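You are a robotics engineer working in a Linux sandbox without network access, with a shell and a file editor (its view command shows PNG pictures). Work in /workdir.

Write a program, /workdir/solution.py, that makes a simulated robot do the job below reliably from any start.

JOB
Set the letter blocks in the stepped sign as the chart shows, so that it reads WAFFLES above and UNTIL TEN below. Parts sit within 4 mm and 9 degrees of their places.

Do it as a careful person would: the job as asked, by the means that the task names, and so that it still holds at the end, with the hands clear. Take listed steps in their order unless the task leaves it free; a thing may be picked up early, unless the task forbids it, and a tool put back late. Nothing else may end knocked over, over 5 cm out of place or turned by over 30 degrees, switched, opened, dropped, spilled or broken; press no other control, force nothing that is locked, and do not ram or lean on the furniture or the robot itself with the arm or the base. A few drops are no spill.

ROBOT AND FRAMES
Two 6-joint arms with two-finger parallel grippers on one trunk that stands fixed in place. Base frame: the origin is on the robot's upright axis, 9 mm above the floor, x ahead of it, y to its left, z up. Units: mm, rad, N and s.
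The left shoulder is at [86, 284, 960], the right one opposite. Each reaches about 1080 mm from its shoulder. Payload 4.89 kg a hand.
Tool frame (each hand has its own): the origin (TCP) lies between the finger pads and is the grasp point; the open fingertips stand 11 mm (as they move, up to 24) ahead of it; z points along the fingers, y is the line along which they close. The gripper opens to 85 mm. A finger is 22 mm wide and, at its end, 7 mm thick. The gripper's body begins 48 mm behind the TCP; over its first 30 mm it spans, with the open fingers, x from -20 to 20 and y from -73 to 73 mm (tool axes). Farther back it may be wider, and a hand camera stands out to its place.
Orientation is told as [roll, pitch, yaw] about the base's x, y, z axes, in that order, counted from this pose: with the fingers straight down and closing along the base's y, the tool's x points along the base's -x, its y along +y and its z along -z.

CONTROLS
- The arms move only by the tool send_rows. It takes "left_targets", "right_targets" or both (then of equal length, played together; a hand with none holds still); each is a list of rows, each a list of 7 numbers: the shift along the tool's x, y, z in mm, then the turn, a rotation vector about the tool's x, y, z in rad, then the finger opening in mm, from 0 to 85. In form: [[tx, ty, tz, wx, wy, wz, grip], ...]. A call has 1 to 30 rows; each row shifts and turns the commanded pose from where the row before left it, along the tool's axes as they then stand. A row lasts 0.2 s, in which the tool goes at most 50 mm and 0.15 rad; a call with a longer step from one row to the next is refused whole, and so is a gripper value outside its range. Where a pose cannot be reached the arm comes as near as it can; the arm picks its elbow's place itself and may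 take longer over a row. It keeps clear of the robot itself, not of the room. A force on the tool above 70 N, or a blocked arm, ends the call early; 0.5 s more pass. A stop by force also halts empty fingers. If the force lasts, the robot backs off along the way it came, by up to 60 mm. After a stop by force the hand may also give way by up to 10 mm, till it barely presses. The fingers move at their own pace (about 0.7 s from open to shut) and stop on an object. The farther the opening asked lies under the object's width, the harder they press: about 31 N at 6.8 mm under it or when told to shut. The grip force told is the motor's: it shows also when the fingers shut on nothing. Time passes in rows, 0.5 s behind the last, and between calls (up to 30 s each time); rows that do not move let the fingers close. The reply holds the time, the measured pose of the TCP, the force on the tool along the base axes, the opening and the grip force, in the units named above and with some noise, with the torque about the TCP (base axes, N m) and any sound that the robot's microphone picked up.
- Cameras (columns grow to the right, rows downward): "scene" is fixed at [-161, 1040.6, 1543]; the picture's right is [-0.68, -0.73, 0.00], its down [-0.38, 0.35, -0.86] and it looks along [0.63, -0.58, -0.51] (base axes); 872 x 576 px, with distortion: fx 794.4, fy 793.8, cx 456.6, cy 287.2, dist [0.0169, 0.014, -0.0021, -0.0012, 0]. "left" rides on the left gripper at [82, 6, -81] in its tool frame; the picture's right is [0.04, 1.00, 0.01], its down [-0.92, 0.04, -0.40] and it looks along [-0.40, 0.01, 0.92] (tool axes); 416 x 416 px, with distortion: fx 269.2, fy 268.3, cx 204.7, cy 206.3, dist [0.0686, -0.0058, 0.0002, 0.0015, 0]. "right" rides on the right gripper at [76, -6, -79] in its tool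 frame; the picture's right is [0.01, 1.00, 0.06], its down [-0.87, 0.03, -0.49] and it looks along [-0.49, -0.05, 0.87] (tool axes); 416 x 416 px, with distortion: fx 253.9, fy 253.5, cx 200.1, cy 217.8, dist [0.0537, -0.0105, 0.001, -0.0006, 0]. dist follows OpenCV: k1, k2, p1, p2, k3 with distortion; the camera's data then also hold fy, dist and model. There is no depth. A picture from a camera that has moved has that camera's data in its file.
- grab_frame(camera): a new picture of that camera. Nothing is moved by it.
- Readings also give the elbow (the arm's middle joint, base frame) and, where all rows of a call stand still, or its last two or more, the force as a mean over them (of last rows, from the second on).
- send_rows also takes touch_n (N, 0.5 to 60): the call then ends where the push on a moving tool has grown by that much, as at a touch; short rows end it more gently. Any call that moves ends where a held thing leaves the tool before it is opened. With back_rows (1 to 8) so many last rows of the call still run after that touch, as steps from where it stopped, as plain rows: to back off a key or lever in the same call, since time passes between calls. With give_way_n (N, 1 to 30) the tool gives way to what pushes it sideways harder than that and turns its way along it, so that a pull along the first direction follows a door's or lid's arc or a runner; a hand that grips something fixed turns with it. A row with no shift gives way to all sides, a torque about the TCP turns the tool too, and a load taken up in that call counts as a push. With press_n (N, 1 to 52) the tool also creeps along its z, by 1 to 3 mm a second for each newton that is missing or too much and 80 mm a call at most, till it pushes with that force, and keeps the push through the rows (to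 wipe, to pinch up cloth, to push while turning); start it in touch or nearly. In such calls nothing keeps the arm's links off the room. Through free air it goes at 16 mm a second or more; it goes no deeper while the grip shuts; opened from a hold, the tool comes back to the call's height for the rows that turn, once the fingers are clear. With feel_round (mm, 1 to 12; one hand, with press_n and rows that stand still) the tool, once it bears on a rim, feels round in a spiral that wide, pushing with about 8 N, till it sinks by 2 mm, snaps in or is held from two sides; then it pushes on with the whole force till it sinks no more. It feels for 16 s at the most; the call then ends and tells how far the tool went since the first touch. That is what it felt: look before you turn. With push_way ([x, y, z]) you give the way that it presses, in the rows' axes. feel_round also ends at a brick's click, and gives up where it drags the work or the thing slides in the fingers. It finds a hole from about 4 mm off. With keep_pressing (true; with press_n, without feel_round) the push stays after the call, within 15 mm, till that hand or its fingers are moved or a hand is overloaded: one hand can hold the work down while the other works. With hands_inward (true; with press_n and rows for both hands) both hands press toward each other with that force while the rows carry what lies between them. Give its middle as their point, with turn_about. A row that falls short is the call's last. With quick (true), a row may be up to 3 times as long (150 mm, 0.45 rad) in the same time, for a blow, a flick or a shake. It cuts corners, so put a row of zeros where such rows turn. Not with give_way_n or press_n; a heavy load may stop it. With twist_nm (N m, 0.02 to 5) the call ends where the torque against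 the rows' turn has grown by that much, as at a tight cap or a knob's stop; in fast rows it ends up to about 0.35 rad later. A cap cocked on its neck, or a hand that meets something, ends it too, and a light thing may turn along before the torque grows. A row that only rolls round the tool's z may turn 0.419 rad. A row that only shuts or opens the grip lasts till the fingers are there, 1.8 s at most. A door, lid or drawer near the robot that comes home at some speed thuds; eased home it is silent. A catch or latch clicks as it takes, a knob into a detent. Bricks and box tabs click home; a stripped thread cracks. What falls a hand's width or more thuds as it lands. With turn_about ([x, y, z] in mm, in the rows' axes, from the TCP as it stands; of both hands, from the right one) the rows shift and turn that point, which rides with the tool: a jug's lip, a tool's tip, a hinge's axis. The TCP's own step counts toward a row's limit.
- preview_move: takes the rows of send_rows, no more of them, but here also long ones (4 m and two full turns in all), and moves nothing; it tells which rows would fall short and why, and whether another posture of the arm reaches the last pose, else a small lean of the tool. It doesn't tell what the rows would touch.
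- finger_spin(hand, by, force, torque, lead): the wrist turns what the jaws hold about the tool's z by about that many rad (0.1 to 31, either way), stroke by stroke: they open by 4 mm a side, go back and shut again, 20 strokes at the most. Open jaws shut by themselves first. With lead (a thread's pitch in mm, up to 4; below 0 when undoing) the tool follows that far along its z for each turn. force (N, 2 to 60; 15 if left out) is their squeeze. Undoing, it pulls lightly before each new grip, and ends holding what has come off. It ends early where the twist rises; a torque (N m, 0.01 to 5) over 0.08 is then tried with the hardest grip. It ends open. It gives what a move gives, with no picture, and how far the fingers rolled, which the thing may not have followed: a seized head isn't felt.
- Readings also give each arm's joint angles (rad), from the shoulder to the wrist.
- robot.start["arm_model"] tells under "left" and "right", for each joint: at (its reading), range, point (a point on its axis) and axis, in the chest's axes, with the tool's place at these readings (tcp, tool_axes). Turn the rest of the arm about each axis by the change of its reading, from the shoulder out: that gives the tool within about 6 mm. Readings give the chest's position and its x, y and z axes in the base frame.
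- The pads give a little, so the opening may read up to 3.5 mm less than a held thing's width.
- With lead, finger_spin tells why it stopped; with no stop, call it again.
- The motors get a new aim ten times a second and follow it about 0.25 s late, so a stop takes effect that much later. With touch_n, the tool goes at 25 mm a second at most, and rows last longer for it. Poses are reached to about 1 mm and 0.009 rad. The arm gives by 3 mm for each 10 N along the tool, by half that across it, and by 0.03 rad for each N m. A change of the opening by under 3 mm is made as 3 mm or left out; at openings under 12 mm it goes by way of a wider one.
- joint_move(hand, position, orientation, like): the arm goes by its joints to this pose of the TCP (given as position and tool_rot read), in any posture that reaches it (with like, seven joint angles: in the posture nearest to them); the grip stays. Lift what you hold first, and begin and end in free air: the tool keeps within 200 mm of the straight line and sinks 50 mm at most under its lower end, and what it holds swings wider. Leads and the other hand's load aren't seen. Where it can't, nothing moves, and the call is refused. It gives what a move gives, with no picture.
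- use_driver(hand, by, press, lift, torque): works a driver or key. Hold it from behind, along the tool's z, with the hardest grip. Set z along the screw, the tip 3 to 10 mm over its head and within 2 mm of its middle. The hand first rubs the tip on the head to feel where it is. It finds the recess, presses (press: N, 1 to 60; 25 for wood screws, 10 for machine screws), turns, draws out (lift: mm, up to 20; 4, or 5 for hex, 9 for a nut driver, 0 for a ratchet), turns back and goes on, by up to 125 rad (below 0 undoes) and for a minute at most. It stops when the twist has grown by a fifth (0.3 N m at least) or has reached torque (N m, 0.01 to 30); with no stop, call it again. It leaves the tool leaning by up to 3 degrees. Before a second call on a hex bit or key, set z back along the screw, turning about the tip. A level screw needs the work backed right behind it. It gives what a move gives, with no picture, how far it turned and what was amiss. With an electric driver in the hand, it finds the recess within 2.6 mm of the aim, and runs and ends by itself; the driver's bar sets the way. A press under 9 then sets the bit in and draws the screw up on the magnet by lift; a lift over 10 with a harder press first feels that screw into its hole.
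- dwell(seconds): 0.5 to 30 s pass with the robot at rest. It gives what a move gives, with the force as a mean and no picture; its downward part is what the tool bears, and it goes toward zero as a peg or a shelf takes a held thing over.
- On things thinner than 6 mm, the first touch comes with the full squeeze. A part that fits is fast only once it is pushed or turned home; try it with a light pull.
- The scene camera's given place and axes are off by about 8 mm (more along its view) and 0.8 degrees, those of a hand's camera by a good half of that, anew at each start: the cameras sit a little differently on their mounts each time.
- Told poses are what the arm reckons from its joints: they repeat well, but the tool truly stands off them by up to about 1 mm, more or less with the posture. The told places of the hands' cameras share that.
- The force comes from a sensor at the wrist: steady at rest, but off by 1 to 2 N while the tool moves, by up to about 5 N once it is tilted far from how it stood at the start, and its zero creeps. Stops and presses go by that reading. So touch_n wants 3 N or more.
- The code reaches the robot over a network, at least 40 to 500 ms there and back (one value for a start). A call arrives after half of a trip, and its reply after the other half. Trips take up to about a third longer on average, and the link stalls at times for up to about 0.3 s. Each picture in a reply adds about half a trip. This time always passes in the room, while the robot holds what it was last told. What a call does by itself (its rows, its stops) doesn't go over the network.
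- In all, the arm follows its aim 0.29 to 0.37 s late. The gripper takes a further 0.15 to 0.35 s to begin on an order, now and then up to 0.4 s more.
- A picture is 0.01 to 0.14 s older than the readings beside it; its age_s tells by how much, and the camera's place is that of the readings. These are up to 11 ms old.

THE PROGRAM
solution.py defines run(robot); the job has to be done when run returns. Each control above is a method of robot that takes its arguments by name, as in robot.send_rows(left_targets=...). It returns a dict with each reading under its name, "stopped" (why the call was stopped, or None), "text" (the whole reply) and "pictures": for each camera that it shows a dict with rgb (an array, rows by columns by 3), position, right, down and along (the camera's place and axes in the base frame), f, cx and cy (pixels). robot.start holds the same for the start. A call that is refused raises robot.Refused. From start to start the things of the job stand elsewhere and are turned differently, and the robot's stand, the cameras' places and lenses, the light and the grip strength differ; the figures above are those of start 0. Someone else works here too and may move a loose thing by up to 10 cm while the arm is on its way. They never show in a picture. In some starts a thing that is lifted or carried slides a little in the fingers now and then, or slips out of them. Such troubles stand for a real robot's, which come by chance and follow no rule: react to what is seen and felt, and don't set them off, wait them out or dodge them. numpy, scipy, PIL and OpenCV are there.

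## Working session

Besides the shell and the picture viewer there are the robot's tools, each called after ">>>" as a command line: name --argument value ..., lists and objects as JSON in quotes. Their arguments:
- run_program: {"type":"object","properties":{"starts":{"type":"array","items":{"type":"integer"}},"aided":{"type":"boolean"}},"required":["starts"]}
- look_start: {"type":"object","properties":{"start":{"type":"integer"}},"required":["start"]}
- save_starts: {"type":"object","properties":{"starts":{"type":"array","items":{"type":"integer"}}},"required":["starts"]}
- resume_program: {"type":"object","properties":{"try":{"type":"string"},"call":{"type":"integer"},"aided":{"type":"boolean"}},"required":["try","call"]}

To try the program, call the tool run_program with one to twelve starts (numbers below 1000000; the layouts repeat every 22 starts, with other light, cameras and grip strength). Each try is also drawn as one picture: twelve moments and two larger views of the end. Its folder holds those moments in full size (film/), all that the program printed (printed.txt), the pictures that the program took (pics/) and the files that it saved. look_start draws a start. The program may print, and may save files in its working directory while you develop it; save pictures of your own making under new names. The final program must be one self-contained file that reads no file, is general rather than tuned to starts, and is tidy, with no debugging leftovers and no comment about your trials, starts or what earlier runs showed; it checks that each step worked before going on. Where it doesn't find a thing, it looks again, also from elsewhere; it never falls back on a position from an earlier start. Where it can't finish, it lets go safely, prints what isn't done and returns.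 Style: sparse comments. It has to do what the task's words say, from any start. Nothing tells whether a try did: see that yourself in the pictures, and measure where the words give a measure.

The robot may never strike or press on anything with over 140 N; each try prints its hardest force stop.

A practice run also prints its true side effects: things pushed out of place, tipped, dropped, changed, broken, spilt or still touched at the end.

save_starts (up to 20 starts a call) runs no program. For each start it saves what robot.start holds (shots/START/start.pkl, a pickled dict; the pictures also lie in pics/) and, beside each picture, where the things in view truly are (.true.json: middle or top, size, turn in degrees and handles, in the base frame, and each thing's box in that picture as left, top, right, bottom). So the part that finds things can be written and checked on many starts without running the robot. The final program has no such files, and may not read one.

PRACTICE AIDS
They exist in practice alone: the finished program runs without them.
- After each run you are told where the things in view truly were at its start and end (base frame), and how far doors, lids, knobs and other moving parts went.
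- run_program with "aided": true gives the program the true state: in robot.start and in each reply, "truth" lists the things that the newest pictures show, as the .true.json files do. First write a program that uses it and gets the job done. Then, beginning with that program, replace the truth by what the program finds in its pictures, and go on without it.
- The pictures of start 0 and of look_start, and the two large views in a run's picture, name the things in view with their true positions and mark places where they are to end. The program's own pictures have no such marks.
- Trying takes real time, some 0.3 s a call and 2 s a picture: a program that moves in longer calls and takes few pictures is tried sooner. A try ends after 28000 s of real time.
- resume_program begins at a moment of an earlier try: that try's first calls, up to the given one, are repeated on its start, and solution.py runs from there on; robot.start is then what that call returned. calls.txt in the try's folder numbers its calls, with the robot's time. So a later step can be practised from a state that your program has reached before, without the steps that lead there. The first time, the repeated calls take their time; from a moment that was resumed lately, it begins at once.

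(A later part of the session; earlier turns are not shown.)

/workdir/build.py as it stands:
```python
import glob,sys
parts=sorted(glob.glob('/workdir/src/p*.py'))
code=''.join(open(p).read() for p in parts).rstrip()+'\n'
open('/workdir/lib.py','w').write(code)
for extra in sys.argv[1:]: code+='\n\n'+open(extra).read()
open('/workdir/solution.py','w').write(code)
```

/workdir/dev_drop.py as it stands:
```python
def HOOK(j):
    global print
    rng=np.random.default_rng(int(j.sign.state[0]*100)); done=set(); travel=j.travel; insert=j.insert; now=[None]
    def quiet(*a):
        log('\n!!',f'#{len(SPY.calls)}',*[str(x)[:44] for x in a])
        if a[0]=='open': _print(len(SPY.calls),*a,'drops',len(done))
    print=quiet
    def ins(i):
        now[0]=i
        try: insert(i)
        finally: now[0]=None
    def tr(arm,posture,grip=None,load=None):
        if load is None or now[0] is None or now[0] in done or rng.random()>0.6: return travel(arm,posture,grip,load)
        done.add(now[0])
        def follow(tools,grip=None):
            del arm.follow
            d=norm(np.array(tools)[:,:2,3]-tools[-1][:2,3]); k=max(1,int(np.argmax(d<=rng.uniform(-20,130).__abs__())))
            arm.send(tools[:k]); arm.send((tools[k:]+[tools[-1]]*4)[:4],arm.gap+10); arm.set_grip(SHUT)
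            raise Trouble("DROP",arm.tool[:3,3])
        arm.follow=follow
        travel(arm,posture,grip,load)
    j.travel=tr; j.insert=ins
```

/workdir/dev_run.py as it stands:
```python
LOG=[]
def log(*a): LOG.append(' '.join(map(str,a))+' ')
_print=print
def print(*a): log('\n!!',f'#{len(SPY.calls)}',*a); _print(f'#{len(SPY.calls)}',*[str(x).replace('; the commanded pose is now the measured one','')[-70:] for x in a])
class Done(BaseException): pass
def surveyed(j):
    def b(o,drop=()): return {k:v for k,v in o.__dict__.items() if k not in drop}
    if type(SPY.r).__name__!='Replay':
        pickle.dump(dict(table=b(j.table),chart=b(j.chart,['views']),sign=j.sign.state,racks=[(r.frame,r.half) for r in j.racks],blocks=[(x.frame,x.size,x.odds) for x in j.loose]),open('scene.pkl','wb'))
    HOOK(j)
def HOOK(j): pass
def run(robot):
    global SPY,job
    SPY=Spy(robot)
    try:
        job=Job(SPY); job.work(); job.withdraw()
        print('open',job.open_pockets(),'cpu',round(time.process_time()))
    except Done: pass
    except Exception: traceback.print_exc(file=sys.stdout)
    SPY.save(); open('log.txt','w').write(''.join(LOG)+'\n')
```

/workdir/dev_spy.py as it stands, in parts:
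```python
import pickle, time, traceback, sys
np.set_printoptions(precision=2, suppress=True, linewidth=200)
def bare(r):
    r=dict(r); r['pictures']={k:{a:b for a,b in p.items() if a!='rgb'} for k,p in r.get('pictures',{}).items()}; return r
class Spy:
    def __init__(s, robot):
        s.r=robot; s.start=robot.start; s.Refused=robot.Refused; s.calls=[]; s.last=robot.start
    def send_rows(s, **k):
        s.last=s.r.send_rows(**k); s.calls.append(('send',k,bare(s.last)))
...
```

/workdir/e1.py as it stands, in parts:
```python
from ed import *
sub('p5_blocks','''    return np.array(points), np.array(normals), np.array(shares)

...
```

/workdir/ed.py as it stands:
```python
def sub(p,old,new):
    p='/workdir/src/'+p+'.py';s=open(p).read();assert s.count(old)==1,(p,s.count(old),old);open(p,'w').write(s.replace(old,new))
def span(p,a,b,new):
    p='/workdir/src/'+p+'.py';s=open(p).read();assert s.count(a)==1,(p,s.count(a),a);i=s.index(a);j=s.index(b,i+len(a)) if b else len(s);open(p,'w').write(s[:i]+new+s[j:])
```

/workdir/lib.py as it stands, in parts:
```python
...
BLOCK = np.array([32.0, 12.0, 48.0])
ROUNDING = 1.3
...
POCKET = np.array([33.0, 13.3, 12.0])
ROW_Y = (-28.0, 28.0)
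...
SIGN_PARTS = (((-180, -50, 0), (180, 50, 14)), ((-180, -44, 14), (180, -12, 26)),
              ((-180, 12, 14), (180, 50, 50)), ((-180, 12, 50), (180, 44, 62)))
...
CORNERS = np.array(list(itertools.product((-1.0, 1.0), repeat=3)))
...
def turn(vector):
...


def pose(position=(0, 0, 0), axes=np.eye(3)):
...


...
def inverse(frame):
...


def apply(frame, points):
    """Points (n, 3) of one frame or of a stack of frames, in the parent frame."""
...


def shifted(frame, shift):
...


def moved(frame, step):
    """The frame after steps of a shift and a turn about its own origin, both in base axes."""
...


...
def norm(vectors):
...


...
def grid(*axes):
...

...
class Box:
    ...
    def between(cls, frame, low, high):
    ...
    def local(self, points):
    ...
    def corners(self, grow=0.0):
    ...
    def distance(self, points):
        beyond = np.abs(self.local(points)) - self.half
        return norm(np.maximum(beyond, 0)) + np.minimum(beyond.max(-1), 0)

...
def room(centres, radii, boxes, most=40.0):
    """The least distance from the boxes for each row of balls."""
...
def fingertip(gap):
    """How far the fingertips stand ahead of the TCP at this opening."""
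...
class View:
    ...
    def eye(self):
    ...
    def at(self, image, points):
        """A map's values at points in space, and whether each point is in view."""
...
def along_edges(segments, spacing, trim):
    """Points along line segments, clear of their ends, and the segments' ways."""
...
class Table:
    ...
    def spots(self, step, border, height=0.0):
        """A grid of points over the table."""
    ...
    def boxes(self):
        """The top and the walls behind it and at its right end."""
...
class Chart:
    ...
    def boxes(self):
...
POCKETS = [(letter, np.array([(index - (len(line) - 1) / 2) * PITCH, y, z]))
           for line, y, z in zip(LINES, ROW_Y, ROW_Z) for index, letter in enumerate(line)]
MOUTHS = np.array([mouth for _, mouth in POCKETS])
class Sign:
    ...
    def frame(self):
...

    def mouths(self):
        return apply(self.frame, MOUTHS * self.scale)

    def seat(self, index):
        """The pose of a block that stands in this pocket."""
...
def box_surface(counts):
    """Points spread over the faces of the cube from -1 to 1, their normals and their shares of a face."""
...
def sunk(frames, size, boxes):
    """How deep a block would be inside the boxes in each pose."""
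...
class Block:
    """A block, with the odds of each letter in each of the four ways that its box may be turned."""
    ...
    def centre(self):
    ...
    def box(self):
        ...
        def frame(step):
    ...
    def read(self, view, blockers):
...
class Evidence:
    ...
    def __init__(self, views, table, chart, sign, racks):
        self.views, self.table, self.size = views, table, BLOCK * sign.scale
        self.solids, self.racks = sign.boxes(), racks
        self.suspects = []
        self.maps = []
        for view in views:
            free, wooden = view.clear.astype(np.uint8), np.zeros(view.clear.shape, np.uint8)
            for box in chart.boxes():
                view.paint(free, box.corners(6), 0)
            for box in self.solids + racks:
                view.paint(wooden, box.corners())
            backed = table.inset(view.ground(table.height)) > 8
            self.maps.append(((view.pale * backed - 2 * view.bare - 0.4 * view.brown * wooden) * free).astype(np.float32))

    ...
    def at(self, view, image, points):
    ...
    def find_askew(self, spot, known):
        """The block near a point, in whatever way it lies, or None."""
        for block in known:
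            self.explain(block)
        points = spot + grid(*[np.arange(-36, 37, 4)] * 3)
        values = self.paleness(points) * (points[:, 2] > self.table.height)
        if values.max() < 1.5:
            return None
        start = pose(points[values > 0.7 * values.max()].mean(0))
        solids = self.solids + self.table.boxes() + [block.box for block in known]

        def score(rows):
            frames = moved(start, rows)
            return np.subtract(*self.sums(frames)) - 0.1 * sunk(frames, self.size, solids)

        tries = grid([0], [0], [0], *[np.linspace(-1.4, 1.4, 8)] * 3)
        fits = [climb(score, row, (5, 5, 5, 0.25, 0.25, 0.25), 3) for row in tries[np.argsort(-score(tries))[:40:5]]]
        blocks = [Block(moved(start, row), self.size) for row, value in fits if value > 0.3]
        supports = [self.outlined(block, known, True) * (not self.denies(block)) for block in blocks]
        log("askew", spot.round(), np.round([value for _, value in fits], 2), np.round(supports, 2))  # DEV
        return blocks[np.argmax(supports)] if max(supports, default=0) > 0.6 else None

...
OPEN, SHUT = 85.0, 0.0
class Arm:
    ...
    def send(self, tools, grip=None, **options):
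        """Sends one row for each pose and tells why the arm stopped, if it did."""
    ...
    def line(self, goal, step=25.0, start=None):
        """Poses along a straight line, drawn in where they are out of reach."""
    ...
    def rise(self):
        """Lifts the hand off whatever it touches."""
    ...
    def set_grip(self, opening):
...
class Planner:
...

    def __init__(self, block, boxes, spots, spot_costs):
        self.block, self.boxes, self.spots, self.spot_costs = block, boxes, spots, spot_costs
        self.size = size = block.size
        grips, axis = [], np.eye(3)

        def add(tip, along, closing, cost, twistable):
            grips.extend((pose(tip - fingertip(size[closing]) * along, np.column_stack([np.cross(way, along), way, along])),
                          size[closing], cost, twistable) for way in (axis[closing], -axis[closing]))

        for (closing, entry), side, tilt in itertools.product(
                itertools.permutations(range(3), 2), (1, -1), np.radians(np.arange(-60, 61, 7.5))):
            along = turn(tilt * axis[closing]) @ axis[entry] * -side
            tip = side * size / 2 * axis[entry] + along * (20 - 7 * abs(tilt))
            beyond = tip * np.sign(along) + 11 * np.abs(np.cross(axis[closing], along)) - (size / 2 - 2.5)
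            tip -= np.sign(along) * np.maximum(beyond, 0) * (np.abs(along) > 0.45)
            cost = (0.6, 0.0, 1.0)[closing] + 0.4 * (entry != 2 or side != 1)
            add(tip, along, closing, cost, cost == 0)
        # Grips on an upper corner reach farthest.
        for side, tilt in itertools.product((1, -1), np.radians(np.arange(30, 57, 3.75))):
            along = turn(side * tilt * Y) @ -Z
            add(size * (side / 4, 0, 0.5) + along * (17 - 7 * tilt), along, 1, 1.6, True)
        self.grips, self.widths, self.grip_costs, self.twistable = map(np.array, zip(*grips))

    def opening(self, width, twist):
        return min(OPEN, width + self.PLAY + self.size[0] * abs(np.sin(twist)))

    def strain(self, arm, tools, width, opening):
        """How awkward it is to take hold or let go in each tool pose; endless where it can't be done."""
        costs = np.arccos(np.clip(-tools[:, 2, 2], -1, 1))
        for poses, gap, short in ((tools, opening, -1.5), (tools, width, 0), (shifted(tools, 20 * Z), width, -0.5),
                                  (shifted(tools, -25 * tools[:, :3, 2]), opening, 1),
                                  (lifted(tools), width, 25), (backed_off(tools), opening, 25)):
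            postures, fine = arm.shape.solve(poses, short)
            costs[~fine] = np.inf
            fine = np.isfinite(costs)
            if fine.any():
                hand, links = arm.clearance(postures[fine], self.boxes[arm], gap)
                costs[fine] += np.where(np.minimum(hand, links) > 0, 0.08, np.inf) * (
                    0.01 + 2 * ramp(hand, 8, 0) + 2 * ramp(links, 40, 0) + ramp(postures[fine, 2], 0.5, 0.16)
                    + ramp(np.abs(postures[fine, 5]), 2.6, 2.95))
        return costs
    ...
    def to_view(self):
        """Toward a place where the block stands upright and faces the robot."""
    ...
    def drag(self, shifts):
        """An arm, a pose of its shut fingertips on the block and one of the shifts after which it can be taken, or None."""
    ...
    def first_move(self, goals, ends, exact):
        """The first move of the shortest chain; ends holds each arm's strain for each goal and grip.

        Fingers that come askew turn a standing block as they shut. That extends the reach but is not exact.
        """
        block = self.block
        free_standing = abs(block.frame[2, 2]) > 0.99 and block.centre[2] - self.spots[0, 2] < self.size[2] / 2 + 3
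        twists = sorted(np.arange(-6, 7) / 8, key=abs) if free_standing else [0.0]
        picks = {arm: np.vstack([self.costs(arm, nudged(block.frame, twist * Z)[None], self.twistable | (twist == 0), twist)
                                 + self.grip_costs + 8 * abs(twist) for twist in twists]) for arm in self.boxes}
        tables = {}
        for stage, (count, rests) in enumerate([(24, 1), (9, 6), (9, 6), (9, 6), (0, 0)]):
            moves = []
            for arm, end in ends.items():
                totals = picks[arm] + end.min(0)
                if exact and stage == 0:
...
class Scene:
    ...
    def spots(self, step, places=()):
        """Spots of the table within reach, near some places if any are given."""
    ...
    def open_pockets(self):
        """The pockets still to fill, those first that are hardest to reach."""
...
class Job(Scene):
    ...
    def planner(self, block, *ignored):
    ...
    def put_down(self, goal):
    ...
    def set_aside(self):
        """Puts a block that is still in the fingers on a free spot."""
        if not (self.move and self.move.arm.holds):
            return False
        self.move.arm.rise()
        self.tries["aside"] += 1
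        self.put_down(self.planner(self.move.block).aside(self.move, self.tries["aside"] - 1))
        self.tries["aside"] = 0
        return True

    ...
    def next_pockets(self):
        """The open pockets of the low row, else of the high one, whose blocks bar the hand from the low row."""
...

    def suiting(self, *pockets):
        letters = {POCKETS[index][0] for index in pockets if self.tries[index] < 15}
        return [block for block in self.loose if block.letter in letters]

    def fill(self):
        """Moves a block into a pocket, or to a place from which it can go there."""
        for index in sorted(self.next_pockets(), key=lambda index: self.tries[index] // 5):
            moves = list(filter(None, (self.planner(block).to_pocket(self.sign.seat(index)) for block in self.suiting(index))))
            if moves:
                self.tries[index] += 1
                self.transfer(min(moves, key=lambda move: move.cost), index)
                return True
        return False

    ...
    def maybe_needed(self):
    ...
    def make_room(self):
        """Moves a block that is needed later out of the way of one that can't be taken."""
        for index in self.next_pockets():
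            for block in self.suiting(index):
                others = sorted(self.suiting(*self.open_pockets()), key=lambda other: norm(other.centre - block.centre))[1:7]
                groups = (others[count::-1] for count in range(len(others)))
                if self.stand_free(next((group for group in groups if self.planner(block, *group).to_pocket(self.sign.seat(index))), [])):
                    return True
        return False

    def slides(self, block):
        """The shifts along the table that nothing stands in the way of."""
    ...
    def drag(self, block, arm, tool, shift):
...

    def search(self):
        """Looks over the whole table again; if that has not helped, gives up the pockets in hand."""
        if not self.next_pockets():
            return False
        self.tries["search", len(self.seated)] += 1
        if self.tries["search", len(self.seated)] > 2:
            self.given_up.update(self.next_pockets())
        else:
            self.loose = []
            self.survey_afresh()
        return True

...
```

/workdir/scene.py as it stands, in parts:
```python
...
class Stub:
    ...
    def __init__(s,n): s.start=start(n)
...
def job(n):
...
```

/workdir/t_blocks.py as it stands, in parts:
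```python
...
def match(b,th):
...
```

```bash
cd /workdir; cat > lg2.py <<'EOF'
import sys,re
L=open(f'/workdir/runs/{sys.argv[1]}/log.txt').read().split('\n')
a=int(sys.argv[2]) if len(sys.argv)>2 else 0;b=int(sys.argv[3]) if len(sys.argv)>3 else 1e9;w=int(sys.argv[4]) if len(sys.argv)>4 else 170
n=0;plain=[]
for l in L:
    m=re.search(r'#(\d+)',l); n=int(m.group(1)) if m else n
    if not a<=n<=b: continue
    l=re.sub(r'held \[[^]]*\] [-0-9.]*','h',l).replace('np.int64','')
    def ask(m):
        s=[float(x) for x in m.group(3).split()]
        return 'A('+','.join(m.group(1).replace('.','').split())+f' {max(s,default=0):.2f})'
    l=re.sub(r'askew \[([^]]*)\] \[([^]]*)\] \[([^]]*)\]',ask,l);l=re.sub(r'sign 0\.[6-9]\d ','',l).replace('Setback: ','')
    l=re.sub(r'( \.\d\d){3,}',' …',l)
    m=re.match(r'#\d+ (\w+) . c[\d.]+ w\d+ t\d+ tw[-\d.]+ (F|\[[^]]*\]) see [\d. ]+h [\d.]+ (in -?[01]\.\d ok 0\.[6-9]\d|cov 0 down -?[012]\.\d see [\d.]+ [\d.]+ 0\.[6-9]\d) $',l)
    if m: plain.append(m.group(1).replace('None','?')+('!' if 'ok' in l else ''));continue
    if plain: print(' '.join(plain));plain=[]
    print(l[:w])
if plain: print(' '.join(plain))
EOF
python3 lg2.py 024_start144 0 1200 150 | head -70
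```

```text
cal 10 11 [848.1   46.43 738.13   4.77  97.55] … susp 22 0 34 views AEEFFHILLMNNPSTTUW 
#77 T6 l c0.0 w12 t1 tw0.0 F see 1.1 0.00 0.90 
!! #86 DROP susp 3 2 A(817,28,808 0.72) 
T? T6! L4!
#137 E7 r c4.5 w12 t38 tw0.0 [ 935. -278.] see 0.1 0.01 0.81 h 0.82 cov 0 down 46.5 
!! #146 a block could not be put down h 0.88 cov 0 down -0.3 see 1.3 0.02 0.88 .90 susp 1 1 
E7!
#182 N8 l c0.9 w12 t15 tw0.0 F see 2.0 0.03 0.78 h 0.82 in 3.2 PRESSED 3.2 ok 0.74 
#197 I3 l c0.9 w12 t8 tw0.0 F see 0.1 0.01 0.82 
!! #205 DROP susp 4 2 A(840,6,802 0.50) A(844,-14,783 0.81) A(851,203,817 0.00) 
T2!
#258 U0 l c0.0 w12 t1 tw0.0 F see 1.2 0.01 0.88 
!! #266 DROP .83 susp 0 2 
#279 U0 l c1.4 w12 t23 tw0.0 F see 2.7 0.01 0.80 h 0.75 in 11.0 in 11.1 in 11.1 in 11.0 in 11.0 in 11.0 in 11.1 in 11.1 in 11.1 in -0.6 ok 0.94 
#302 DRAG None l [847.  -6. 766.] [-3. 48.  0.] [ 0.    0.05 -1.  ] see 1.5 0.01 0.78 met 4.7 [ 0.1 -0.6  1.1] None [-0.2 -1.   0. ] susp 9 2 A(844,5,
#372 DRAG None l [846.  -5. 767.] [-3. 48.  0.] [ 0.    0.05 -1.  ] see 1.5 0.01 0.78 met 3.6 [ 0.5 -0.6  0.8] None [ 0.2 -1.  -0.2] susp 7 2 A(844,5,
#443 DRAG None l [846.  -4. 767.] [-3. 48.  0.] [ 0.02  0.05 -1.  ] see 1.7 0.00 0.61 met 3.8 [ 0.6 -0.6  1.1] None [ 0.2 -0.5 -0.1] susp 6 2 A(842,5,
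#509 DRAG None l [846.  -3. 767.] [-3. 48.  0.] [ 0.    0.05 -1.  ] see 1.2 0.02 0.79 met 3.3 [ 0.3 -0.3  0.4] None [ 0.  -0.6 -0.8] susp 7 2 A(844,10
#581 DRAG None l [847.  -0. 767.] [-3. 48.  0.] [ 0.    0.05 -1.  ] see 0.5 0.00 0.78 met 3.0 [ 0.3 -0.4  0.9] None [ 0.3 -0.8 -0.2] susp 8 2 A(844,10
#650 DRAG None l [846.   0. 767.] [-3. 48.  0.] [ 0.    0.05 -1.  ] see 0.6 0.00 0.78 met 3.2 [-0.4 -0.7  1.2] None [-0.2 -0.9 -0.4] susp 9 2 A(844,14
#712 NoneNone r c13.4 w47 t45 tw0.0 [677. -88.] see 0.5 0.03 0.80 h 0.47 cov 0 down 7.0 see 2.4 0.01 0.86 
??
#744 I3 l c0.0 w12 t1 tw0.0 F see 0.2 0.00 0.68 h 0.76 in -0.3 ok 0.67 … susp 9 0 
#822 N1 l c1.2 w12 t8 tw0.0 F see 0.4 0.03 0.84 
!! #831 DROP .65 A(675,154,744 0.81) susp 0 0 
#861 N1 l c10.3 w47 t1 tw0.0 [715. -16.] see 0.7 0.00 0.89 
!! #868 the left hand did not arrive (stopped in row 
!! #870 a block slipped out .71 A(656,147,744 0.88) susp 0 2 
#893 NoneNone l c5.4 w31 t45 tw0.0 F see 1.2 0.02 0.96 h 0.76 cov 0 down 1.2 see 1.7 0.02 0.86 … susp 8 1 
#1027 L13 l c0.7 w12 t8 tw0.0 F see 1.3 0.01 0.90 
!! #1035 DROP susp 3 2 
E14! F12!
#1093 S15 l c3.4 w12 t1 tw0.0 [684. -13.] see 0.9 0.04 0.77 h 0.85 cov 9 down 0.2 see 0.5 0.01 0.86 
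#1104 S15 r c0.3 w12 t1 tw0.0 F see 1.1 0.00 0.75 
!! #1113 DROP susp 13 3 A(843,-5,800 0.88) A(871,-93,822 0.00) 
#1167 F11 l c0.0 w12 t1 tw0.0 F see 1.3 0.02 0.82 
!! #1176 DROP .79 A(930,172,744 0.77) susp 0 3 
F11 F11
```

```bash
cd /workdir && cat calls.py | head -50; python3 calls.py 024_start144 861 874
```

```text
import sys,pickle
from util import *
def load(run):
    import glob
    st,C=pickle.load(open(f'/workdir/runs/{run}/calls.pkl','rb'))
    F=sorted([f for f in glob.glob(f'/workdir/runs/{run}/pics/*.png') if '/000_' not in f],key=lambda f:int(f.split('/')[-1].split('_')[0]))
    G=[c for c in C if c[0]=='grab'];assert len(G)==len(F),(len(G),len(F))
    for c,f in zip(G,F): c[2]['pictures'][c[1]]['rgb']=np.ascontiguousarray(cv2.imread(f)[...,::-1])
    return st,C
if __name__=='__main__':
    st,C=load(sys.argv[1]);a,b=int(sys.argv[2]),int(sys.argv[3]);ims=[]
    for i,(k,arg,r) in list(enumerate(C,1))[a-1:b]:
        if k=='grab': ims.append(label(r['pictures'][arg]['rgb'][...,::-1],f'{i}{arg[0]}'));
        if len(sys.argv)>4: continue
        if k=='grab': print(i,'grab',arg);continue
        n='left' if 'left_targets' in arg else 'right';R=np.array(arg[n+'_targets'])
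        print(i,n[0],len(R),R[:,:3].sum(0).round(2),R[-1,6].round(),{k:v for k,v in arg.items() if 'targ' not in k} or '',r['time'],np.array(r[n+'_position']),np.array(r[n+'_tool_rot']),np.array(r[n+'_contact_force']),r[n+'_finger_gap'],(r['stopped'] or '')[:70])
    if ims: cv2.imwrite('tmp/m.png',mont(ims,min(len(ims),4 if len(ims)<13 else 6),2 if len(ims)<3 else 1 if len(ims)<13 else .7))
861 grab left
862 l 30 [7.83 8.36 1.49] 58.0  2161.8 [672.7 156.4 828.4] [-0.023  0.028  1.047] [ 0.6 -0.7 -0.3] 58.0 
863 l 5 [-2.19  0.16 -0.74] 58.0  2163.6 [673.7 158.  829.4] [-0.012  0.037  1.429] [ 0.2 -0.5 -0.2] 58.0 
864 grab left
865 l 14 [-1.01  0.04 65.32] 58.0 {'touch_n': 6} 2167.5 [674.7 156.7 763.1] [-0.016  0.043  1.429] [ 0.3 -0.6  0.3] 58.0 
866 l 2 [0. 0. 0.] 0.0  2169.9 [674.7 156.8 763.5] [-0.016  0.043  1.429] [ 0.4 -0.5  0.3] 46.4 
867 l 3 [  2.79  -1.04 -64.93] 0.0  2171.3 [673.9 156.7 828.4] [-0.016  0.043  1.429] [ 0.2 -0.4 -0.5] 46.4 
868 l 19 [  42.27 -152.42    5.87] 0.0  2173.7 [701.   76.8 844. ] [-0.021  0.003  0.483] [0.2 0.2 0. ] 20.7 stopped in row 8 (left hand): the held thing left the tool; the comman
869 l 5 [  0.19  -1.36 -64.99] 0.0  2175.5 [701.3  77.2 908.5] [-0.019  0.005  0.483] [ 0.3 -0.4 -0.1] 0.0 
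870 l 18 [ -50.31 -138.8    83.41] 0.0  2180.0 [677.9 -88.6 827.2] [ 0.     0.    -1.569] [0.4 0.  0. ] 0.0 
871 l 8 [129.41 144.29 -77.45] 85.0  2182.4 [836.5  11.9 927. ] [ 0.086  0.27  -1.922] [ 0.9 -1.3 -0.8] 85.2 
872 grab left
873 l 18 [ 572.33 -146.75 -136.79] 85.0  2187.1 [ 402.6  336.3 1100.6] [0.002 0.    0.161] [ 0.5 -0.5  0. ] 85.2 
874 l 3 [ 0. -0.  0.] 85.0  2188.5 [ 402.7  336.3 1100.5] [0.002 0.002 0.159] [ 0.4 -0.4  0. ] 85.2 
```

View /workdir/tmp/m.png

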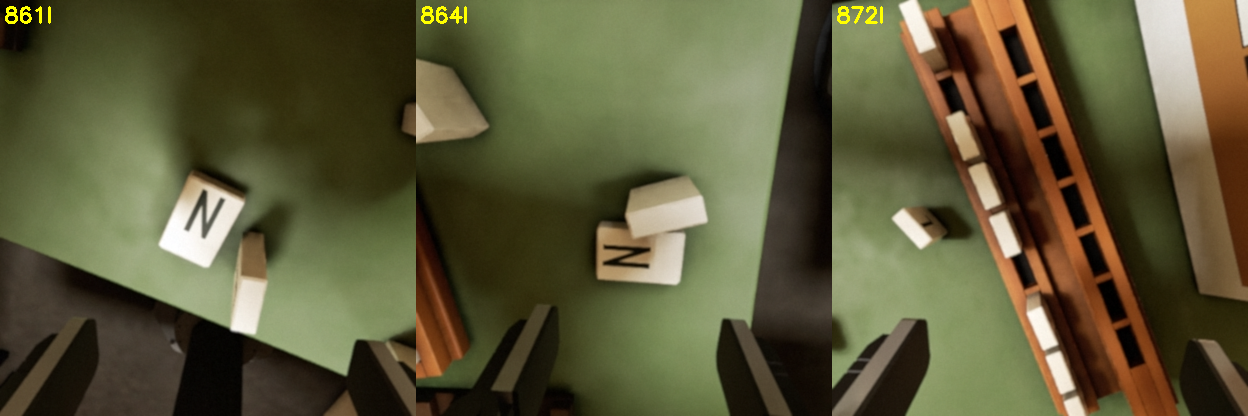

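```bash
cd /workdir && for r in 148 153 156; do echo == $r; python3 lg2.py 024_start$r 0 3000 140 | grep -v "^#[0-9]* [A-Z][0-9]* . c.* F see [0-9. ]*$" | head -44; done
```

```text
== 148
cal 10 10 [894.18 194.13 741.08   4.83  93.43] … susp 1 0 28 views AEEFFHILLMNNPSTTUW 
#61 N8 l c0.4 w11 t1 tw0.0 F see 1.2 0.00 1.00 h 0.62 sign 1.00 in -0.3 ok 0.89 
!! #82 DROP susp 7 1 A(901,90,784 0.85) 
E7
#113 E7 l c2.9 w11 t45 tw0.0 F see 0.4 0.01 0.96 h 0.66 in 21.9 h 0.69 
!! #130 the left hand did not arrive (stopped in row h 0.54 cov 0 down 0.5 see 0.7 0.00 0.97 susp 0 0 
#147 E7 l c2.9 w11 t45 tw0.0 F see 2.0 0.00 0.91 h 0.54 in 21.1 h 0.70 in 20.7 
!! #164 a block would not go into its pocket h 0.53 cov 0 down -1.0 see 2.3 0.01 0.90 susp 0 0 
#179 E7 l c2.9 w11 t45 tw0.0 F see 0.1 0.00 0.92 h 0.68 in 22.0 h 0.62 
!! #194 the left hand did not arrive (stopped in row h 0.63 cov 0 down -0.1 see 0.3 0.01 0.95 susp 0 0 
#209 T6 l c0.3 w11 t1 tw0.0 F see 0.7 0.02 0.95 h 0.66 sign 1.00 in -0.4 ok 0.89 
!! #230 DROP .88 susp 0 0 
L4! I3! T2
!! #281 DROP susp 3 1 A(859,261,796 0.42) A(857,277,788 0.35) A(861,244,810 0.54) 
!! #321 DROP .86 A(800,272,747 0.85) susp 5 1 A(857,267,789 0.57) A(860,251,792 0.45) A(884,254,770 0.45) A(844,276,783 0.52) A(863,231,827 
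N1 N1! U0! F? F? F? F?
#478 DRAG E l [895.  88. 775.] [-22.   9.   0.] [ 0.04 -0.04 -1.  ] see 1.4 0.01 0.95 met 3.4 [-0.2 -0.1  0.2] None [ 0.4 -0.8 -0.8] susp 7 
#538 DRAG E l [895.  87. 775.] [-24.   0.   0.] [ 0.04 -0.04 -1.  ] see 0.7 0.00 0.94 met 3.2 [-0.3  0.2  0. ] None [-0.5 -0.5  0. ] susp 7 
#589 DRAG E l [892.  87. 774.] [-24.   3.   0.] [ 0.05 -0.02 -1.  ] see 2.3 0.00 0.82 met 1.6 [-0.2  0.1  0.6] None [ 0.1  0.2 -0.5] susp 8 
#639 DRAG E l [895.  87. 775.] [-24.   3.   0.] [ 0.04 -0.04 -1.  ] see 1.1 0.01 0.93 met 2.5 [-0.5 -0.3  0.5] None [ 0.3 -0.6 -0.5] susp 7 
#697 DRAG E l [895.  86. 774.] [-24.   0.   0.] [ 0.04 -0.04 -1.  ] see 0.4 0.00 0.97 met 3.3 [-0.5  0.4  0.1] None [ 0.5 -0.1 -0.1] susp 7 
#745 DRAG E l [895.  87. 774.] [-23.   6.   0.] [ 0.04 -0.04 -1.  ] see 0.3 0.00 0.96 met 3.2 [-0.4  0.1  0.6] None [ 0.2 -0.3 -0.4] susp 7 
?? ?? ??
#970 FNone l c2.6 w11 t1 tw0.0 F see 0.9 0.03 0.96 h 0.48 cov 0 down -0.1 see 0.2 0.02 1.00 
F?
#992 FNone l c2.6 w11 t1 tw0.0 F see 0.2 0.00 0.96 h 0.47 cov 0 down -0.1 see 0.1 0.02 0.97 … A(723,82,756 0.84) .86 susp 34 2 A(900,89,789 
?? T2! F? F? F?
#1157 DRAG E l [895.  87. 775.] [-22.   9.   0.] [ 0.04 -0.04 -1.  ] see 1.0 0.01 0.88 met 2.8 [ 0.  -0.1  0.2] None [-0.1  0.  -0.3] susp 9
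#1182 DRAG E l [895.  86. 775.] [-24.   0.   0.] [ 0.04 -0.04 -1.  ] see 0.7 0.01 0.90 met 3.2 [0.  0.1 0.7] None [0.2 0.1 0.2] susp 9 1 A(8
#1206 DRAG E l [895.  86. 774.] [-24.   0.   0.] [ 0.04  0.04 -1.  ] see 0.4 0.00 0.99 met 3.6 [ 1.1 -0.3  1. ] None [0.6 0.1 0. ] susp 7 1 
#1230 DRAG E l [895.  87. 775.] [-24.   3.   0.] [ 0.04 -0.04 -1.  ] see 0.6 0.01 0.97 met 2.7 [0.1 0.6 0.9] None [0.2 0.5 0.1] susp 6 1 A(9
#1262 DRAG E l [895.  86. 775.] [-23.   6.   0.] [ 0.04 -0.04 -1.  ] see 0.3 0.01 0.94 met 2.9 [-0.3  0.2  0.6] None [ 0.6  0.8 -0.3] susp 7
#1286 DRAG E l [895.  86. 774.] [-24.   0.   0.] [ 0.04 -0.04 -1.  ] see 0.3 0.00 0.96 met 3.3 [0.  0.9 0. ] None [0.3 0.4 0. ] susp 8 1 A(9
F? F?
#1383 FNone l c2.6 w11 t1 tw0.0 F see 0.1 0.00 1.00 h 0.53 cov 0 down 0.3 see 0.6 0.02 0.99 … susp 7 1 A(901,85,788 0.81) 
F? F?
#1485 FNone l c2.6 w11 t1 tw0.0 F see 0.3 0.00 0.97 h 0.60 cov 0 down 0.1 see 0.4 0.02 1.00 
S15!
!! #1517 DROP susp 2 1 
L13! F12! F11! A10 A10!
!! #1613 DROP .75 A(1007,362,747 0.88) susp 6 2 
#1682 NoneNone l c13.1 w30 t15 tw0.0 [716. 160.] see 0.7 0.02 0.99 h 0.76 cov 70 
!! #1689 something lies where a block was to go h 0.75 cov 0 down 0.5 see 0.8 0.00 0.97 .82 A(721,185,747 0.89) susp 0 2 
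?? W9! ?? E14
== 153
cal 10 10 [897.44 210.5  745.93   5.04  93.86] … susp 0 2 35 views ??AFFHILLMNNPSTTUW 
!! #90 DROP .94 A(772,142,752 0.88) susp 3 3 A(934,180,831 0.00) 
N8!
!! #151 DROP .83 A(760,206,752 0.82) susp 5 4 A(916,150,788 0.71) 
#177 TNone l c12.0 w45 t30 tw0.0 [573. 640.] see 0.4 0.02 1.00 h 0.57 cov 0 down 0.5 see 1.5 0.00 1.00 
T6!
!! #209 DROP .80 A(746,75,752 0.89) susp 4 4 
L4 L4! I3! T2
!! #278 DROP susp 0 5 
U0! ??
!! #324 DROP susp 7 5 A(925,112,789 0.62) 
?? ?? N1 N1
!! #428 DROP .71 A(847,458,752 0.83) susp 6 2 A(858,315,793 0.62) 
T2 T2 T2! ?? A?
#513 DRAG E l [921. 108. 781.] [-23.  -8.   0.] [ 0.16 -0.16 -0.97] see 0.1 0.00 0.73 met -3.1 [0.  1.3 0.7] None [ 0.   0.7 -0.4] susp 9 1 
#538 E7 l c2.7 w11 t38 tw0.0 F see 1.6 0.01 0.95 h 0.50 in 21.5 h 0.55 in 21.4 
!! #556 a block would not go into its pocket h 0.73 cov 0 down -0.7 see 2.3 0.00 1.00 susp 0 0 
#574 E7 l c2.7 w11 t38 tw0.0 F see 0.2 0.00 1.00 h 0.65 
!! #583 the left hand did not arrive (stopped in row h 0.65 cov 0 down 0.2 see 0.6 0.00 1.00 susp 0 0 
#601 E7 l c2.7 w11 t38 tw0.0 F see 0.4 0.01 0.97 h 0.61 sign 1.00 
!! #610 the left hand did not arrive (stopped in row h 0.70 cov 0 down 0.4 see 0.5 0.00 1.00 susp 0 0 
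#628 E7 l c2.7 w11 t38 tw0.0 F see 0.2 0.01 1.00 h 0.74 in 22.6 h 0.62 
!! #644 the left hand did not arrive (stopped in row h 0.65 cov 0 down 0.3 see 0.5 0.00 1.00 susp 0 0 
#662 E7 l c2.7 w11 t38 tw0.0 F see 0.1 0.00 1.00 h 0.71 
!! #671 the left hand did not arrive (stopped in row h 0.70 cov 0 down 0.4 see 0.9 0.01 1.00 susp 0 0 
#689 E7 l c2.7 w11 t38 tw0.0 F see 0.2 0.00 1.00 h 0.74 in 22.1 h 0.74 in 21.8 
!! #708 a block would not go into its pocket h 0.61 cov 0 down -0.1 see 2.2 0.01 1.00 susp 0 0 
#726 E7 l c2.7 w11 t38 tw0.0 F see 0.2 0.00 1.00 h 0.57 
!! #736 the left hand did not arrive (stopped in row h 0.65 cov 0 down 0.4 see 1.5 0.00 1.00 susp 0 0 
#754 E7 l c2.7 w11 t38 tw0.0 F see 0.4 0.00 1.00 h 0.61 
!! #763 the left hand did not arrive (stopped in row h 0.78 cov 0 down 0.1 see 1.5 0.01 0.96 susp 0 0 
#781 E7 l c2.7 w11 t38 tw0.0 F see 0.2 0.00 1.00 h 0.55 in 22.0 h 0.77 in 21.9 
!! #799 a block would not go into its pocket h 0.78 cov 0 down 0.5 see 1.4 0.01 0.99 susp 0 0 
#817 E7 l c2.7 w11 t38 tw0.0 F see 0.3 0.01 1.00 h 0.55 in 22.3 h 0.73 
!! #834 the left hand did not arrive (stopped in row h 0.77 cov 0 down 0.1 see 1.8 0.00 1.00 susp 0 0 
#852 E7 l c2.7 w11 t38 tw0.0 F see 0.2 0.00 0.96 h 0.59 
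!! #862 the left hand did not arrive (stopped in row h 0.64 cov 0 down 0.3 see 0.6 0.01 1.00 susp 0 0 
#880 E7 l c2.7 w11 t38 tw0.0 F see 0.2 0.00 1.00 h 0.73 in 22.0 h 0.83 in 22.1 
!! #899 a block would not go into its pocket h 0.83 cov 0 down 0.0 see 1.2 0.00 1.00 susp 0 0 
#917 E7 l c2.7 w11 t38 tw0.0 F see 0.2 0.00 0.99 h 0.65 in 22.0 h 0.62 
!! #933 the left hand did not arrive (stopped in row h 0.65 cov 0 down 0.3 see 0.9 0.00 1.00 susp 0 0 
#951 E7 l c2.7 w11 t38 tw0.0 F see 0.3 0.00 1.00 h 0.68 in 22.2 h 0.59 
!! #967 the left hand did not arrive (stopped in row h 0.73 cov 0 down 0.2 see 1.2 0.01 0.99 susp 0 0 
#985 DRAG N l [848. 311. 774.] [-24.  -5.   0.] [ 0.04 -0.04 -1.  ] see 1.2 0.03 0.92 met -0.8 [0.1 1.  0.2] None [2.5 0.5 3.2] susp 7 1 A(8
== 156
cal 10 10 [888.5   14.69 732.06   1.52  96.87] … susp 23 0 36 views AEEFFHILLMNNPSTTUW 
L4! I3 I3! T2
!! #149 DROP .85 A(752,-128,738 0.88) susp 0 0 
T2 T2! T6 T6
!! #225 DROP susp 3 1 A(920,138,795 0.92) 
T? T6! E7! N1!
!! #301 DROP susp 3 1 A(859,175,814 0.84) 
N? N8!
!! #352 DROP .91 A(981,-141,738 0.87) susp 0 0 
U0 U0 U0!
!! #418 DROP susp 5 1 A(897,38,801 0.92) 
F12! L13
!! #465 DROP susp 1 1 A(887,-15,792 0.83) 
!! #484 DROP .84 A(676,-111,738 0.88) susp 2 2 
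E14
!! #525 DROP .79 A(804,76,738 0.93) susp 0 2 
E14 E14! W9
!! #581 DROP susp 6 3 A(858,-91,814 0.50) A(877,-101,794 0.42) A(878,-84,793 0.48) A(859,-107,809 0.50) A(882,-116,772 0.45) A(843,-84,828 0
!! #645 DROP susp 3 4 A(867,174,816 0.81) 
#657 SNone l c4.0 w12 t53 tw0.0 F see 1.9 0.00 0.93 h 0.52 cov 0 down 4.2 see 5.0 0.01 0.96 
S15 S15! ??
#709 A10 r c1.0 w12 t15 tw0.0 F see 0.7 0.01 0.93 h 0.67 sign 0.55 in -0.1 ok 0.75 
#722 DRAG F l [909.  45. 763.] [23.  8.  0.] [ 0.21  0.09 -0.97] see 0.6 0.02 0.79 met -0.4 [ 0.7 -0.5  0.8] None [-0.4 -2.2  4.7] susp 13 3
#779 DRAG F l [920.  49. 764.] [70. 15.  0.] [ 0.28 -0.28 -0.92] see 0.4 0.00 1.00 met -1.0 [ 1.7  1.1 -0.4] None [ 1.4  0.3 -1.8] susp 12 3
F11
!! #856 DROP .85 A(753,-52,738 0.90) susp 8 2 A(873,-96,813 0.45) A(856,-97,812 0.45) A(877,-80,803 0.49) A(871,-111,818 0.46) A(845,-148,81
F11
#948 F11 r c0.2 w12 t1 tw0.0 F see 0.6 0.01 0.79 h 0.61 sign 0.58 sign 0.56 in -0.1 ok 0.81 
#961 DRAG None r [890.  -6. 761.] [  -9. -192.    0.] [ 0.    0.22 -0.97] see 0.5 0.04 1.00 met -1.4 [0.  0.  1.9] None [-0.4  0.3  1.3] .90
?? ??
#1016 W9 r c0.0 w12 t1 tw0.0 F see 1.9 0.01 0.94 h 0.80 in 12.9 in 14.9 in 3.2 PRESSED 3.2 ok 0.89 … susp 11 1 A(889,-15,779 0.00) A(889,2,8
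#1126 DRAG None r [889. -23. 762.] [  -8. -168.    0.] [ 0.    0.22 -0.97] see 0.4 0.02 1.00 met -1.7 [-0.4  0.   1.3] None [-0.1  0.1  1.3]
#1230 DRAG None l [898. -52. 777.] [-10. -22.   0.] [ 0.39 -0.   -0.92] see 0.9 0.02 0.60 met -5.5 [-0.2 -0.4 -0.3] susp 0 1 
back UNTILTENWAFFES 6 [] 0.74 [1.09 0.02] 
!! #1262 open [(13)] cpu 601 
```

```bash
cd /workdir && cat > e2.py <<'EOF'
from ed import *
span('p6_arm','''    def __init__(self, block, boxes, spots, spot_costs):''','''    def opening(self''','''    def __init__(self, block, boxes, spots, spot_costs):
        self.block, self.size, self.boxes, self.spots, self.spot_costs = block, block.size, boxes, spots, spot_costs
        self.free_standing = abs(block.frame[2, 2]) > 0.99 and block.centre[2] - spots[0, 2] < self.size[2] / 2 + 3
        usual = list(self.usual_grips())
        if not np.isfinite(self.adopt(usual)).any() and not self.free_standing:
            odd = list(self.odd_grips())
            self.adopt(usual + [odd[index] for index in np.argsort(self.adopt(odd))[:40]])

    def usual_grips(self):
        """Rows of: the fingertips' middle, the fingers' way, the closing axis, a cost, and whether it may come askew."""
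        size, axis = self.size, np.eye(3)
        for (closing, entry), side, tilt in itertools.product(
                itertools.permutations(range(3), 2), (1, -1), np.radians(np.arange(-60, 61, 7.5))):
            along = turn(tilt * axis[closing]) @ axis[entry] * -side
            tip = side * size / 2 * axis[entry] + along * (20 - 7 * abs(tilt))
            beyond = tip * np.sign(along) + 11 * np.abs(np.cross(axis[closing], along)) - (size / 2 - 2.5)
            tip -= np.sign(along) * np.maximum(beyond, 0) * (np.abs(along) > 0.45)
            cost = (0.6, 0.0, 1.0)[closing] + 0.4 * (entry != 2 or side != 1)
            yield tip, along, closing, cost, cost == 0
        # Grips on an upper corner reach farthest.
        for side, tilt in itertools.product((1, -1), np.radians(np.arange(30, 57, 3.75))):
            along = turn(side * tilt * Y) @ -Z
            yield size * (side / 4, 0, 0.5) + along * (17 - 7 * tilt), along, 1, 1.6, True

    def odd_grips(self):
        """Shallow grips all round the block, for where only a part of it can be got at."""
        for closing, axis in enumerate(np.eye(3)):
            face = grid(*[np.arange(0.5 - half, half) if half else [0] for half in (self.size / 2 - ROUNDING) * (1 - axis)])
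            for along in turn(np.arange(48)[:, None] * np.pi / 24 * axis) @ np.roll(axis, 1):
                across = np.cross(axis, along)
                for aside, area in itertools.product(np.arange(-27, 28, 2), (45, 80, 140)):
                    depths = np.sort(face[np.abs(face @ across - aside) < 11] @ along)
                    if len(depths) > area and depths[area] - depths[0] < 14:
                        yield aside * across + depths[area] * along, along, closing, 1 + 100 / area, False

    def adopt(self, rows):
        """Takes these grips, each both ways round, as the ones to plan with, and tells what each costs at present."""
        tips, alongs, closing, self.grip_costs, self.twistable = (np.repeat(column, 2, 0) for column in zip(*rows))
        ways, self.widths = np.eye(3)[closing] * np.tile([[1], [-1]], (len(rows), 1)), self.size[closing]
        self.grips = pose(tips - fingertip(self.widths)[:, None] * alongs, np.stack([np.cross(ways, alongs), ways, alongs], -1))
        costs = np.min([self.costs(arm, self.block.frame[None])[0] for arm in self.boxes], 0) + self.grip_costs
        return costs.reshape(-1, 2).min(1)

''')
sub('p6_arm','''        free_standing = abs(block.frame[2, 2]) > 0.99 and block.centre[2] - self.spots[0, 2] < self.size[2] / 2 + 3
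        twists = sorted(np.arange(-6, 7) / 8, key=abs) if free_standing else [0.0]''','''        twists = sorted(np.arange(-6, 7) / 8, key=abs) if self.free_standing else [0.0]''')
sub('p4_sign','''    def mouths(self):''','''    def walls(self):
        """The sign's solid parts, with a slot for each row of pockets."""
        parts = [SIGN_PARTS[0], SIGN_PARTS[2]]
        for ((left, front, low), (right, back, high)), y in zip(SIGN_PARTS[1::2], ROW_Y):
            parts += [((left, front, low), (right, y - POCKET[1] / 2, high)), ((left, y + POCKET[1] / 2, low), (right, back, high))]
        return [Box.between(self.frame, *(np.array(part) * self.scale)) for part in parts]

    def mouths(self):''')
sub('p5_blocks','''        self.solids, self.racks = sign.boxes(), racks''','''        self.solids, self.walls, self.racks = sign.boxes(), sign.walls(), racks''')
sub('p5_blocks','''solids = self.solids + self.table.boxes()''','''solids = self.walls + self.table.boxes()''')
EOF
python3 e2.py; python3 build.py dev_spy.py dev_run.py dev_drop.py
cat > t_mc.py <<'EOF'
"""random resting poses on the sign: share that can be picked"""
from scene import *
import sys,time,os
E=np.vstack([along_edges([(a,b) for a,b in itertools.combinations(CORNERS*BLOCK/2,2) if (a!=b).sum()==1],2.5,0.5)[0]/BLOCK*2,box_surface((6,3,8))[0]])
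def settle(j,frame,size,rng):
    S=j.sign;div=[Box(S.frame@pose((m+(s*19,0,-6))*S.scale),np.array([2.5,7,6])*S.scale) for m in MOUTHS for s in (-1,1)]+[Box(S.frame@pose(np.array([s*157,28,56])*S.scale),np.array([23,7,6])*S.scale) for s in (-1,1)]
    B=[b for b in S.walls()+div+[b.box for b in j.blocks]+j.table.boxes()[:1]+j.chart.boxes()+j.racks if b.distance(np.array([*frame[:2,3],j.table.height+30]))<80]
    for it in range(rng.integers(70,220)):
        st=rng.normal(size=(12,6))*[.5,.5,.6,.035,.035,.035]*rng.uniform(.1,1.5,(12,1));st[:,2]=-abs(st[:,2]);F=moved(frame,st)
        ok=room(apply(F,E*size/2),np.zeros(len(E)),B,0.01)>-.2
        if ok.any(): frame=F[ok][np.argmin(F[ok][:,2,3])]
    return frame
def cases(n,count):
    j=job(n);j.sign_lost=False;rng=np.random.default_rng(n);blocks=list(j.loose);order=sorted(j.open_pockets(),key=lambda i:i>8)
    while count:
        k=rng.integers(15);j.loose=list(blocks);j.seated={};b=None
        for i in order[:k+1]:
            b=next((b for b in j.loose if b.letter==POCKETS[i][0]),None)
            if b: j.loose.remove(b)
            if i!=order[k]: j.seated[i]=Block(j.sign.seat(i),BLOCK*j.sign.scale)
        if not b: continue
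        p=apply(j.sign.frame,[(np.clip(MOUTHS[order[k]][0]+rng.normal()*50,-180,180),rng.uniform(-70,70),125 if k>8 else 92)])[0]
        x=Block(settle(j,pose(p,Rotation.random(random_state=rng).as_matrix()),b.size,rng),b.size)
        j.loose.append(x);count-=1;yield j,x,order[k]
def one(n):
    out=[]
    for c,(j,x,index) in enumerate(cases(n,20)):
        t=time.process_time();P=j.planner(x,*j.suiting(*j.open_pockets()));m=P.to_view();odd=len(P.grips)>440
        kind='odd' if m and odd else 'usual' if m else 'none'
        if not m and x.box.corners()[:,2].min()<j.table.height+3:
            s=j.slides(x)
            if len(s) and P.drag(s): kind='drag'
        out.append(kind)
        if kind=='none': f=inverse(j.sign.frame)@x.frame;print(n,c,len(j.seated),f[:3,3].round(),'up',abs(f[2,:3]).round(1),'x',abs(f[0,:3]).round(1),f'{time.process_time()-t:.0f}s',flush=True)
    return out
if __name__=='__main__':
    from multiprocessing import Pool
    print(Counter(sum(Pool(2).map(one,[int(a) for a in sys.argv[1:]]),[])))
EOF
for n in 140 141 142 143; do cp runs/023_start$n/scene.pkl scenes/$n.pkl; done; for n in 144 148 153; do cp runs/024_start$n/scene.pkl scenes/$n.pkl; done
timeout 570 python3 t_mc.py 144 148 156 142 135 140 2>&1 | tail -30
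```

```text
144 11 11 [140.  -1.  29.] up [1. 0. 0.] x [0.  0.2 1. ] 4s
135 3 7 [-138.  -15.   30.] up [0. 1. 0.] x [1.  0.  0.2] 4s
```

```bash
cd /workdir && cat > e3.py <<'EOF'
from ed import *
sub('p8_set','''        for index in sorted(self.next_pockets(), key=lambda index: self.tries[index] // 5):
            moves''','''        for index in sorted(filter(self.is_clear, self.next_pockets()), key=lambda index: self.tries[index] // 5):
            moves''')
sub('p8_set','''    def suiting(self''','''    def is_clear(self, index):
        """Whether no loose block lies in or over a pocket."""
        shaft = Box(shifted(self.sign.seat(index), 20 * Z), BLOCK * self.sign.scale / 2 + 20 * Z)
        return all(sunk(block.frame[None], block.size, [shaft]) < 1 for block in self.loose)

    def suiting(self''')
sub('p8_set','''        for index in self.next_pockets():
            for block in self.suiting(index):
                others''','''        for index in filter(self.is_clear, self.next_pockets()):
            for block in self.suiting(index):
                others''')
span('p8_set','''        arm.set_grip(SHUT)
        met = arm.send(arm.line(near, 5) + arm.line(shifted(tool, -6 * Z)''','''    def search(self''','''        arm.set_grip(SHUT)
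        push = max(6 + arm.force[2], 1)
        met = arm.send(arm.line(near, 5) + arm.line(shifted(tool, -6 * Z), 1.5, near), touch_n=4)
        log(f"met {(arm.tool - tool)[2, 3]:.1f}", arm.force)  # DEV
        if met and (arm.tool - tool)[2, 3] < 10:
            arm.send([arm.tool] * 4 + arm.line(shifted(arm.tool, shift), max(4, norm(shift) / 25)),
                     press_n=push, push_way=(-tool[2, :3]).tolist())
            log(SPY.last["stopped"], arm.force, (arm.tool - tool)[:3, 3])  # DEV
        arm.rise()

    def drag_out(self):
        """Drags a fallen block that the fingers can't get round over the table to where they can."""
        for block in self.suiting(*self.next_pockets()) + self.maybe_needed():
            fallen = block.box.corners()[:, 2].min() < self.table.height + 3 and abs(block.frame[2, 2]) < 0.99
            shifts = self.slides(block) if fallen and self.tries["drag", len(self.seated)] < 6 else []
            plan = len(shifts) and self.planner(block).drag(shifts)
            if plan:
                self.tries["drag", len(self.seated)] += 1
                self.drag(block, *plan)
                return True
        return False

''')
sub('p8_set','''        self.move.arm.rise()
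        self.tries["aside"] += 1
        self.put_down(self.planner(self.move.block).aside(self.move, self.tries["aside"] - 1))
        self.tries["aside"] = 0''','''        self.move.arm.rise()
        if self.move.arm.holds:
            self.tries["aside"] += 1
            self.put_down(self.planner(self.move.block).aside(self.move, self.tries["aside"] - 1))
        self.tries["aside"] = 0''')
EOF
python3 e3.py; python3 build.py dev_spy.py dev_run.py dev_drop.py
export OMP_NUM_THREADS=1 OPENBLAS_NUM_THREADS=1
cat > t_prof.py <<'EOF'
from t_mc import *
import cProfile,pstats
def f():
    for j,x,i in cases(144,3):
        t=time.time();P=j.planner(x);m=P.to_view();print(len(P.grips),m and round(m.cost,1),time.time()-t)
cProfile.run('f()','tmp/p');pstats.Stats('tmp/p').sort_stats('cumtime').print_stats(14)
EOF
timeout 300 python3 t_prof.py | cut -c1-130 | grep -v "^$" | head -24
```

```text
440 5.0 3.757580280303955
440 4.1 3.8994758129119873
440 4.5 3.6327426433563232
Tue Jan  5 10:47:38 2027    tmp/p
         997330 function calls (997312 primitive calls) in 12.136 seconds
   Ordered by: cumulative time
   List reduced from 377 to 14 due to restriction <14>
   ncalls  tottime  percall  cumtime  percall filename:lineno(function)
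        1    0.000    0.000   12.136   12.136 {built-in method builtins.exec}
        1    0.000    0.000   12.136   12.136 <string>:1(<module>)
        1    0.000    0.000   12.136   12.136 /workdir/t_prof.py:3(f)
       18    0.026    0.001   11.173    0.621 /workdir/lib.py:1266(costs)
       40    0.022    0.001   11.146    0.279 /workdir/lib.py:1250(strain)
        3    0.000    0.000   10.965    3.655 /workdir/lib.py:1291(to_view)
        3    0.003    0.001   10.964    3.655 /workdir/lib.py:1288(to_places)
      800    0.898    0.001   10.960    0.014 /workdir/lib.py:170(room)
      202    0.022    0.000   10.923    0.054 /workdir/lib.py:1074(clearance)
    23545    1.008    0.000    7.831    0.000 /workdir/lib.py:149(distance)
   152623    7.679    0.000    7.679    0.000 {method 'reduce' of 'numpy.ufunc' objects}
    47645    0.016    0.000    4.811    0.000 {method 'max' of 'numpy.ndarray' objects}
    28589    0.020    0.000    2.102    0.000 /workdir/lib.py:97(norm)
```

```bash
cd /workdir && python3 - <<'EOF'
from ed import *
sub('p1_base','''        beyond = np.abs(self.local(points)) - self.half
        return norm(np.maximum(beyond, 0)) + np.minimum(beyond.max(-1), 0)''','''        beyond = np.moveaxis(np.abs(self.local(points)) - self.half, -1, 0).copy()
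        return np.sqrt(np.sum(np.maximum(beyond, 0) ** 2, 0)) + np.minimum(beyond.max(0), 0)''')
EOF
python3 build.py dev_spy.py dev_run.py dev_drop.py; export OMP_NUM_THREADS=1 OPENBLAS_NUM_THREADS=1;timeout 300 python3 t_prof.py | head -3; timeout 540 python3 t_mc.py 144 148 156 142 135 140 2>&1 | tail -30
```

```text
440 5.0 2.068997383117676
440 4.1 2.1322405338287354
440 4.5 2.105034828186035
144 11 11 [140.  -1.  29.] up [1. 0. 0.] x [0.  0.2 1. ] 2s
135 3 7 [-138.  -15.   30.] up [0. 1. 0.] x [1.  0.  0.2] 2s
Counter({'usual': 96, 'odd': 20, 'none': 2, 'drag': 2})
```

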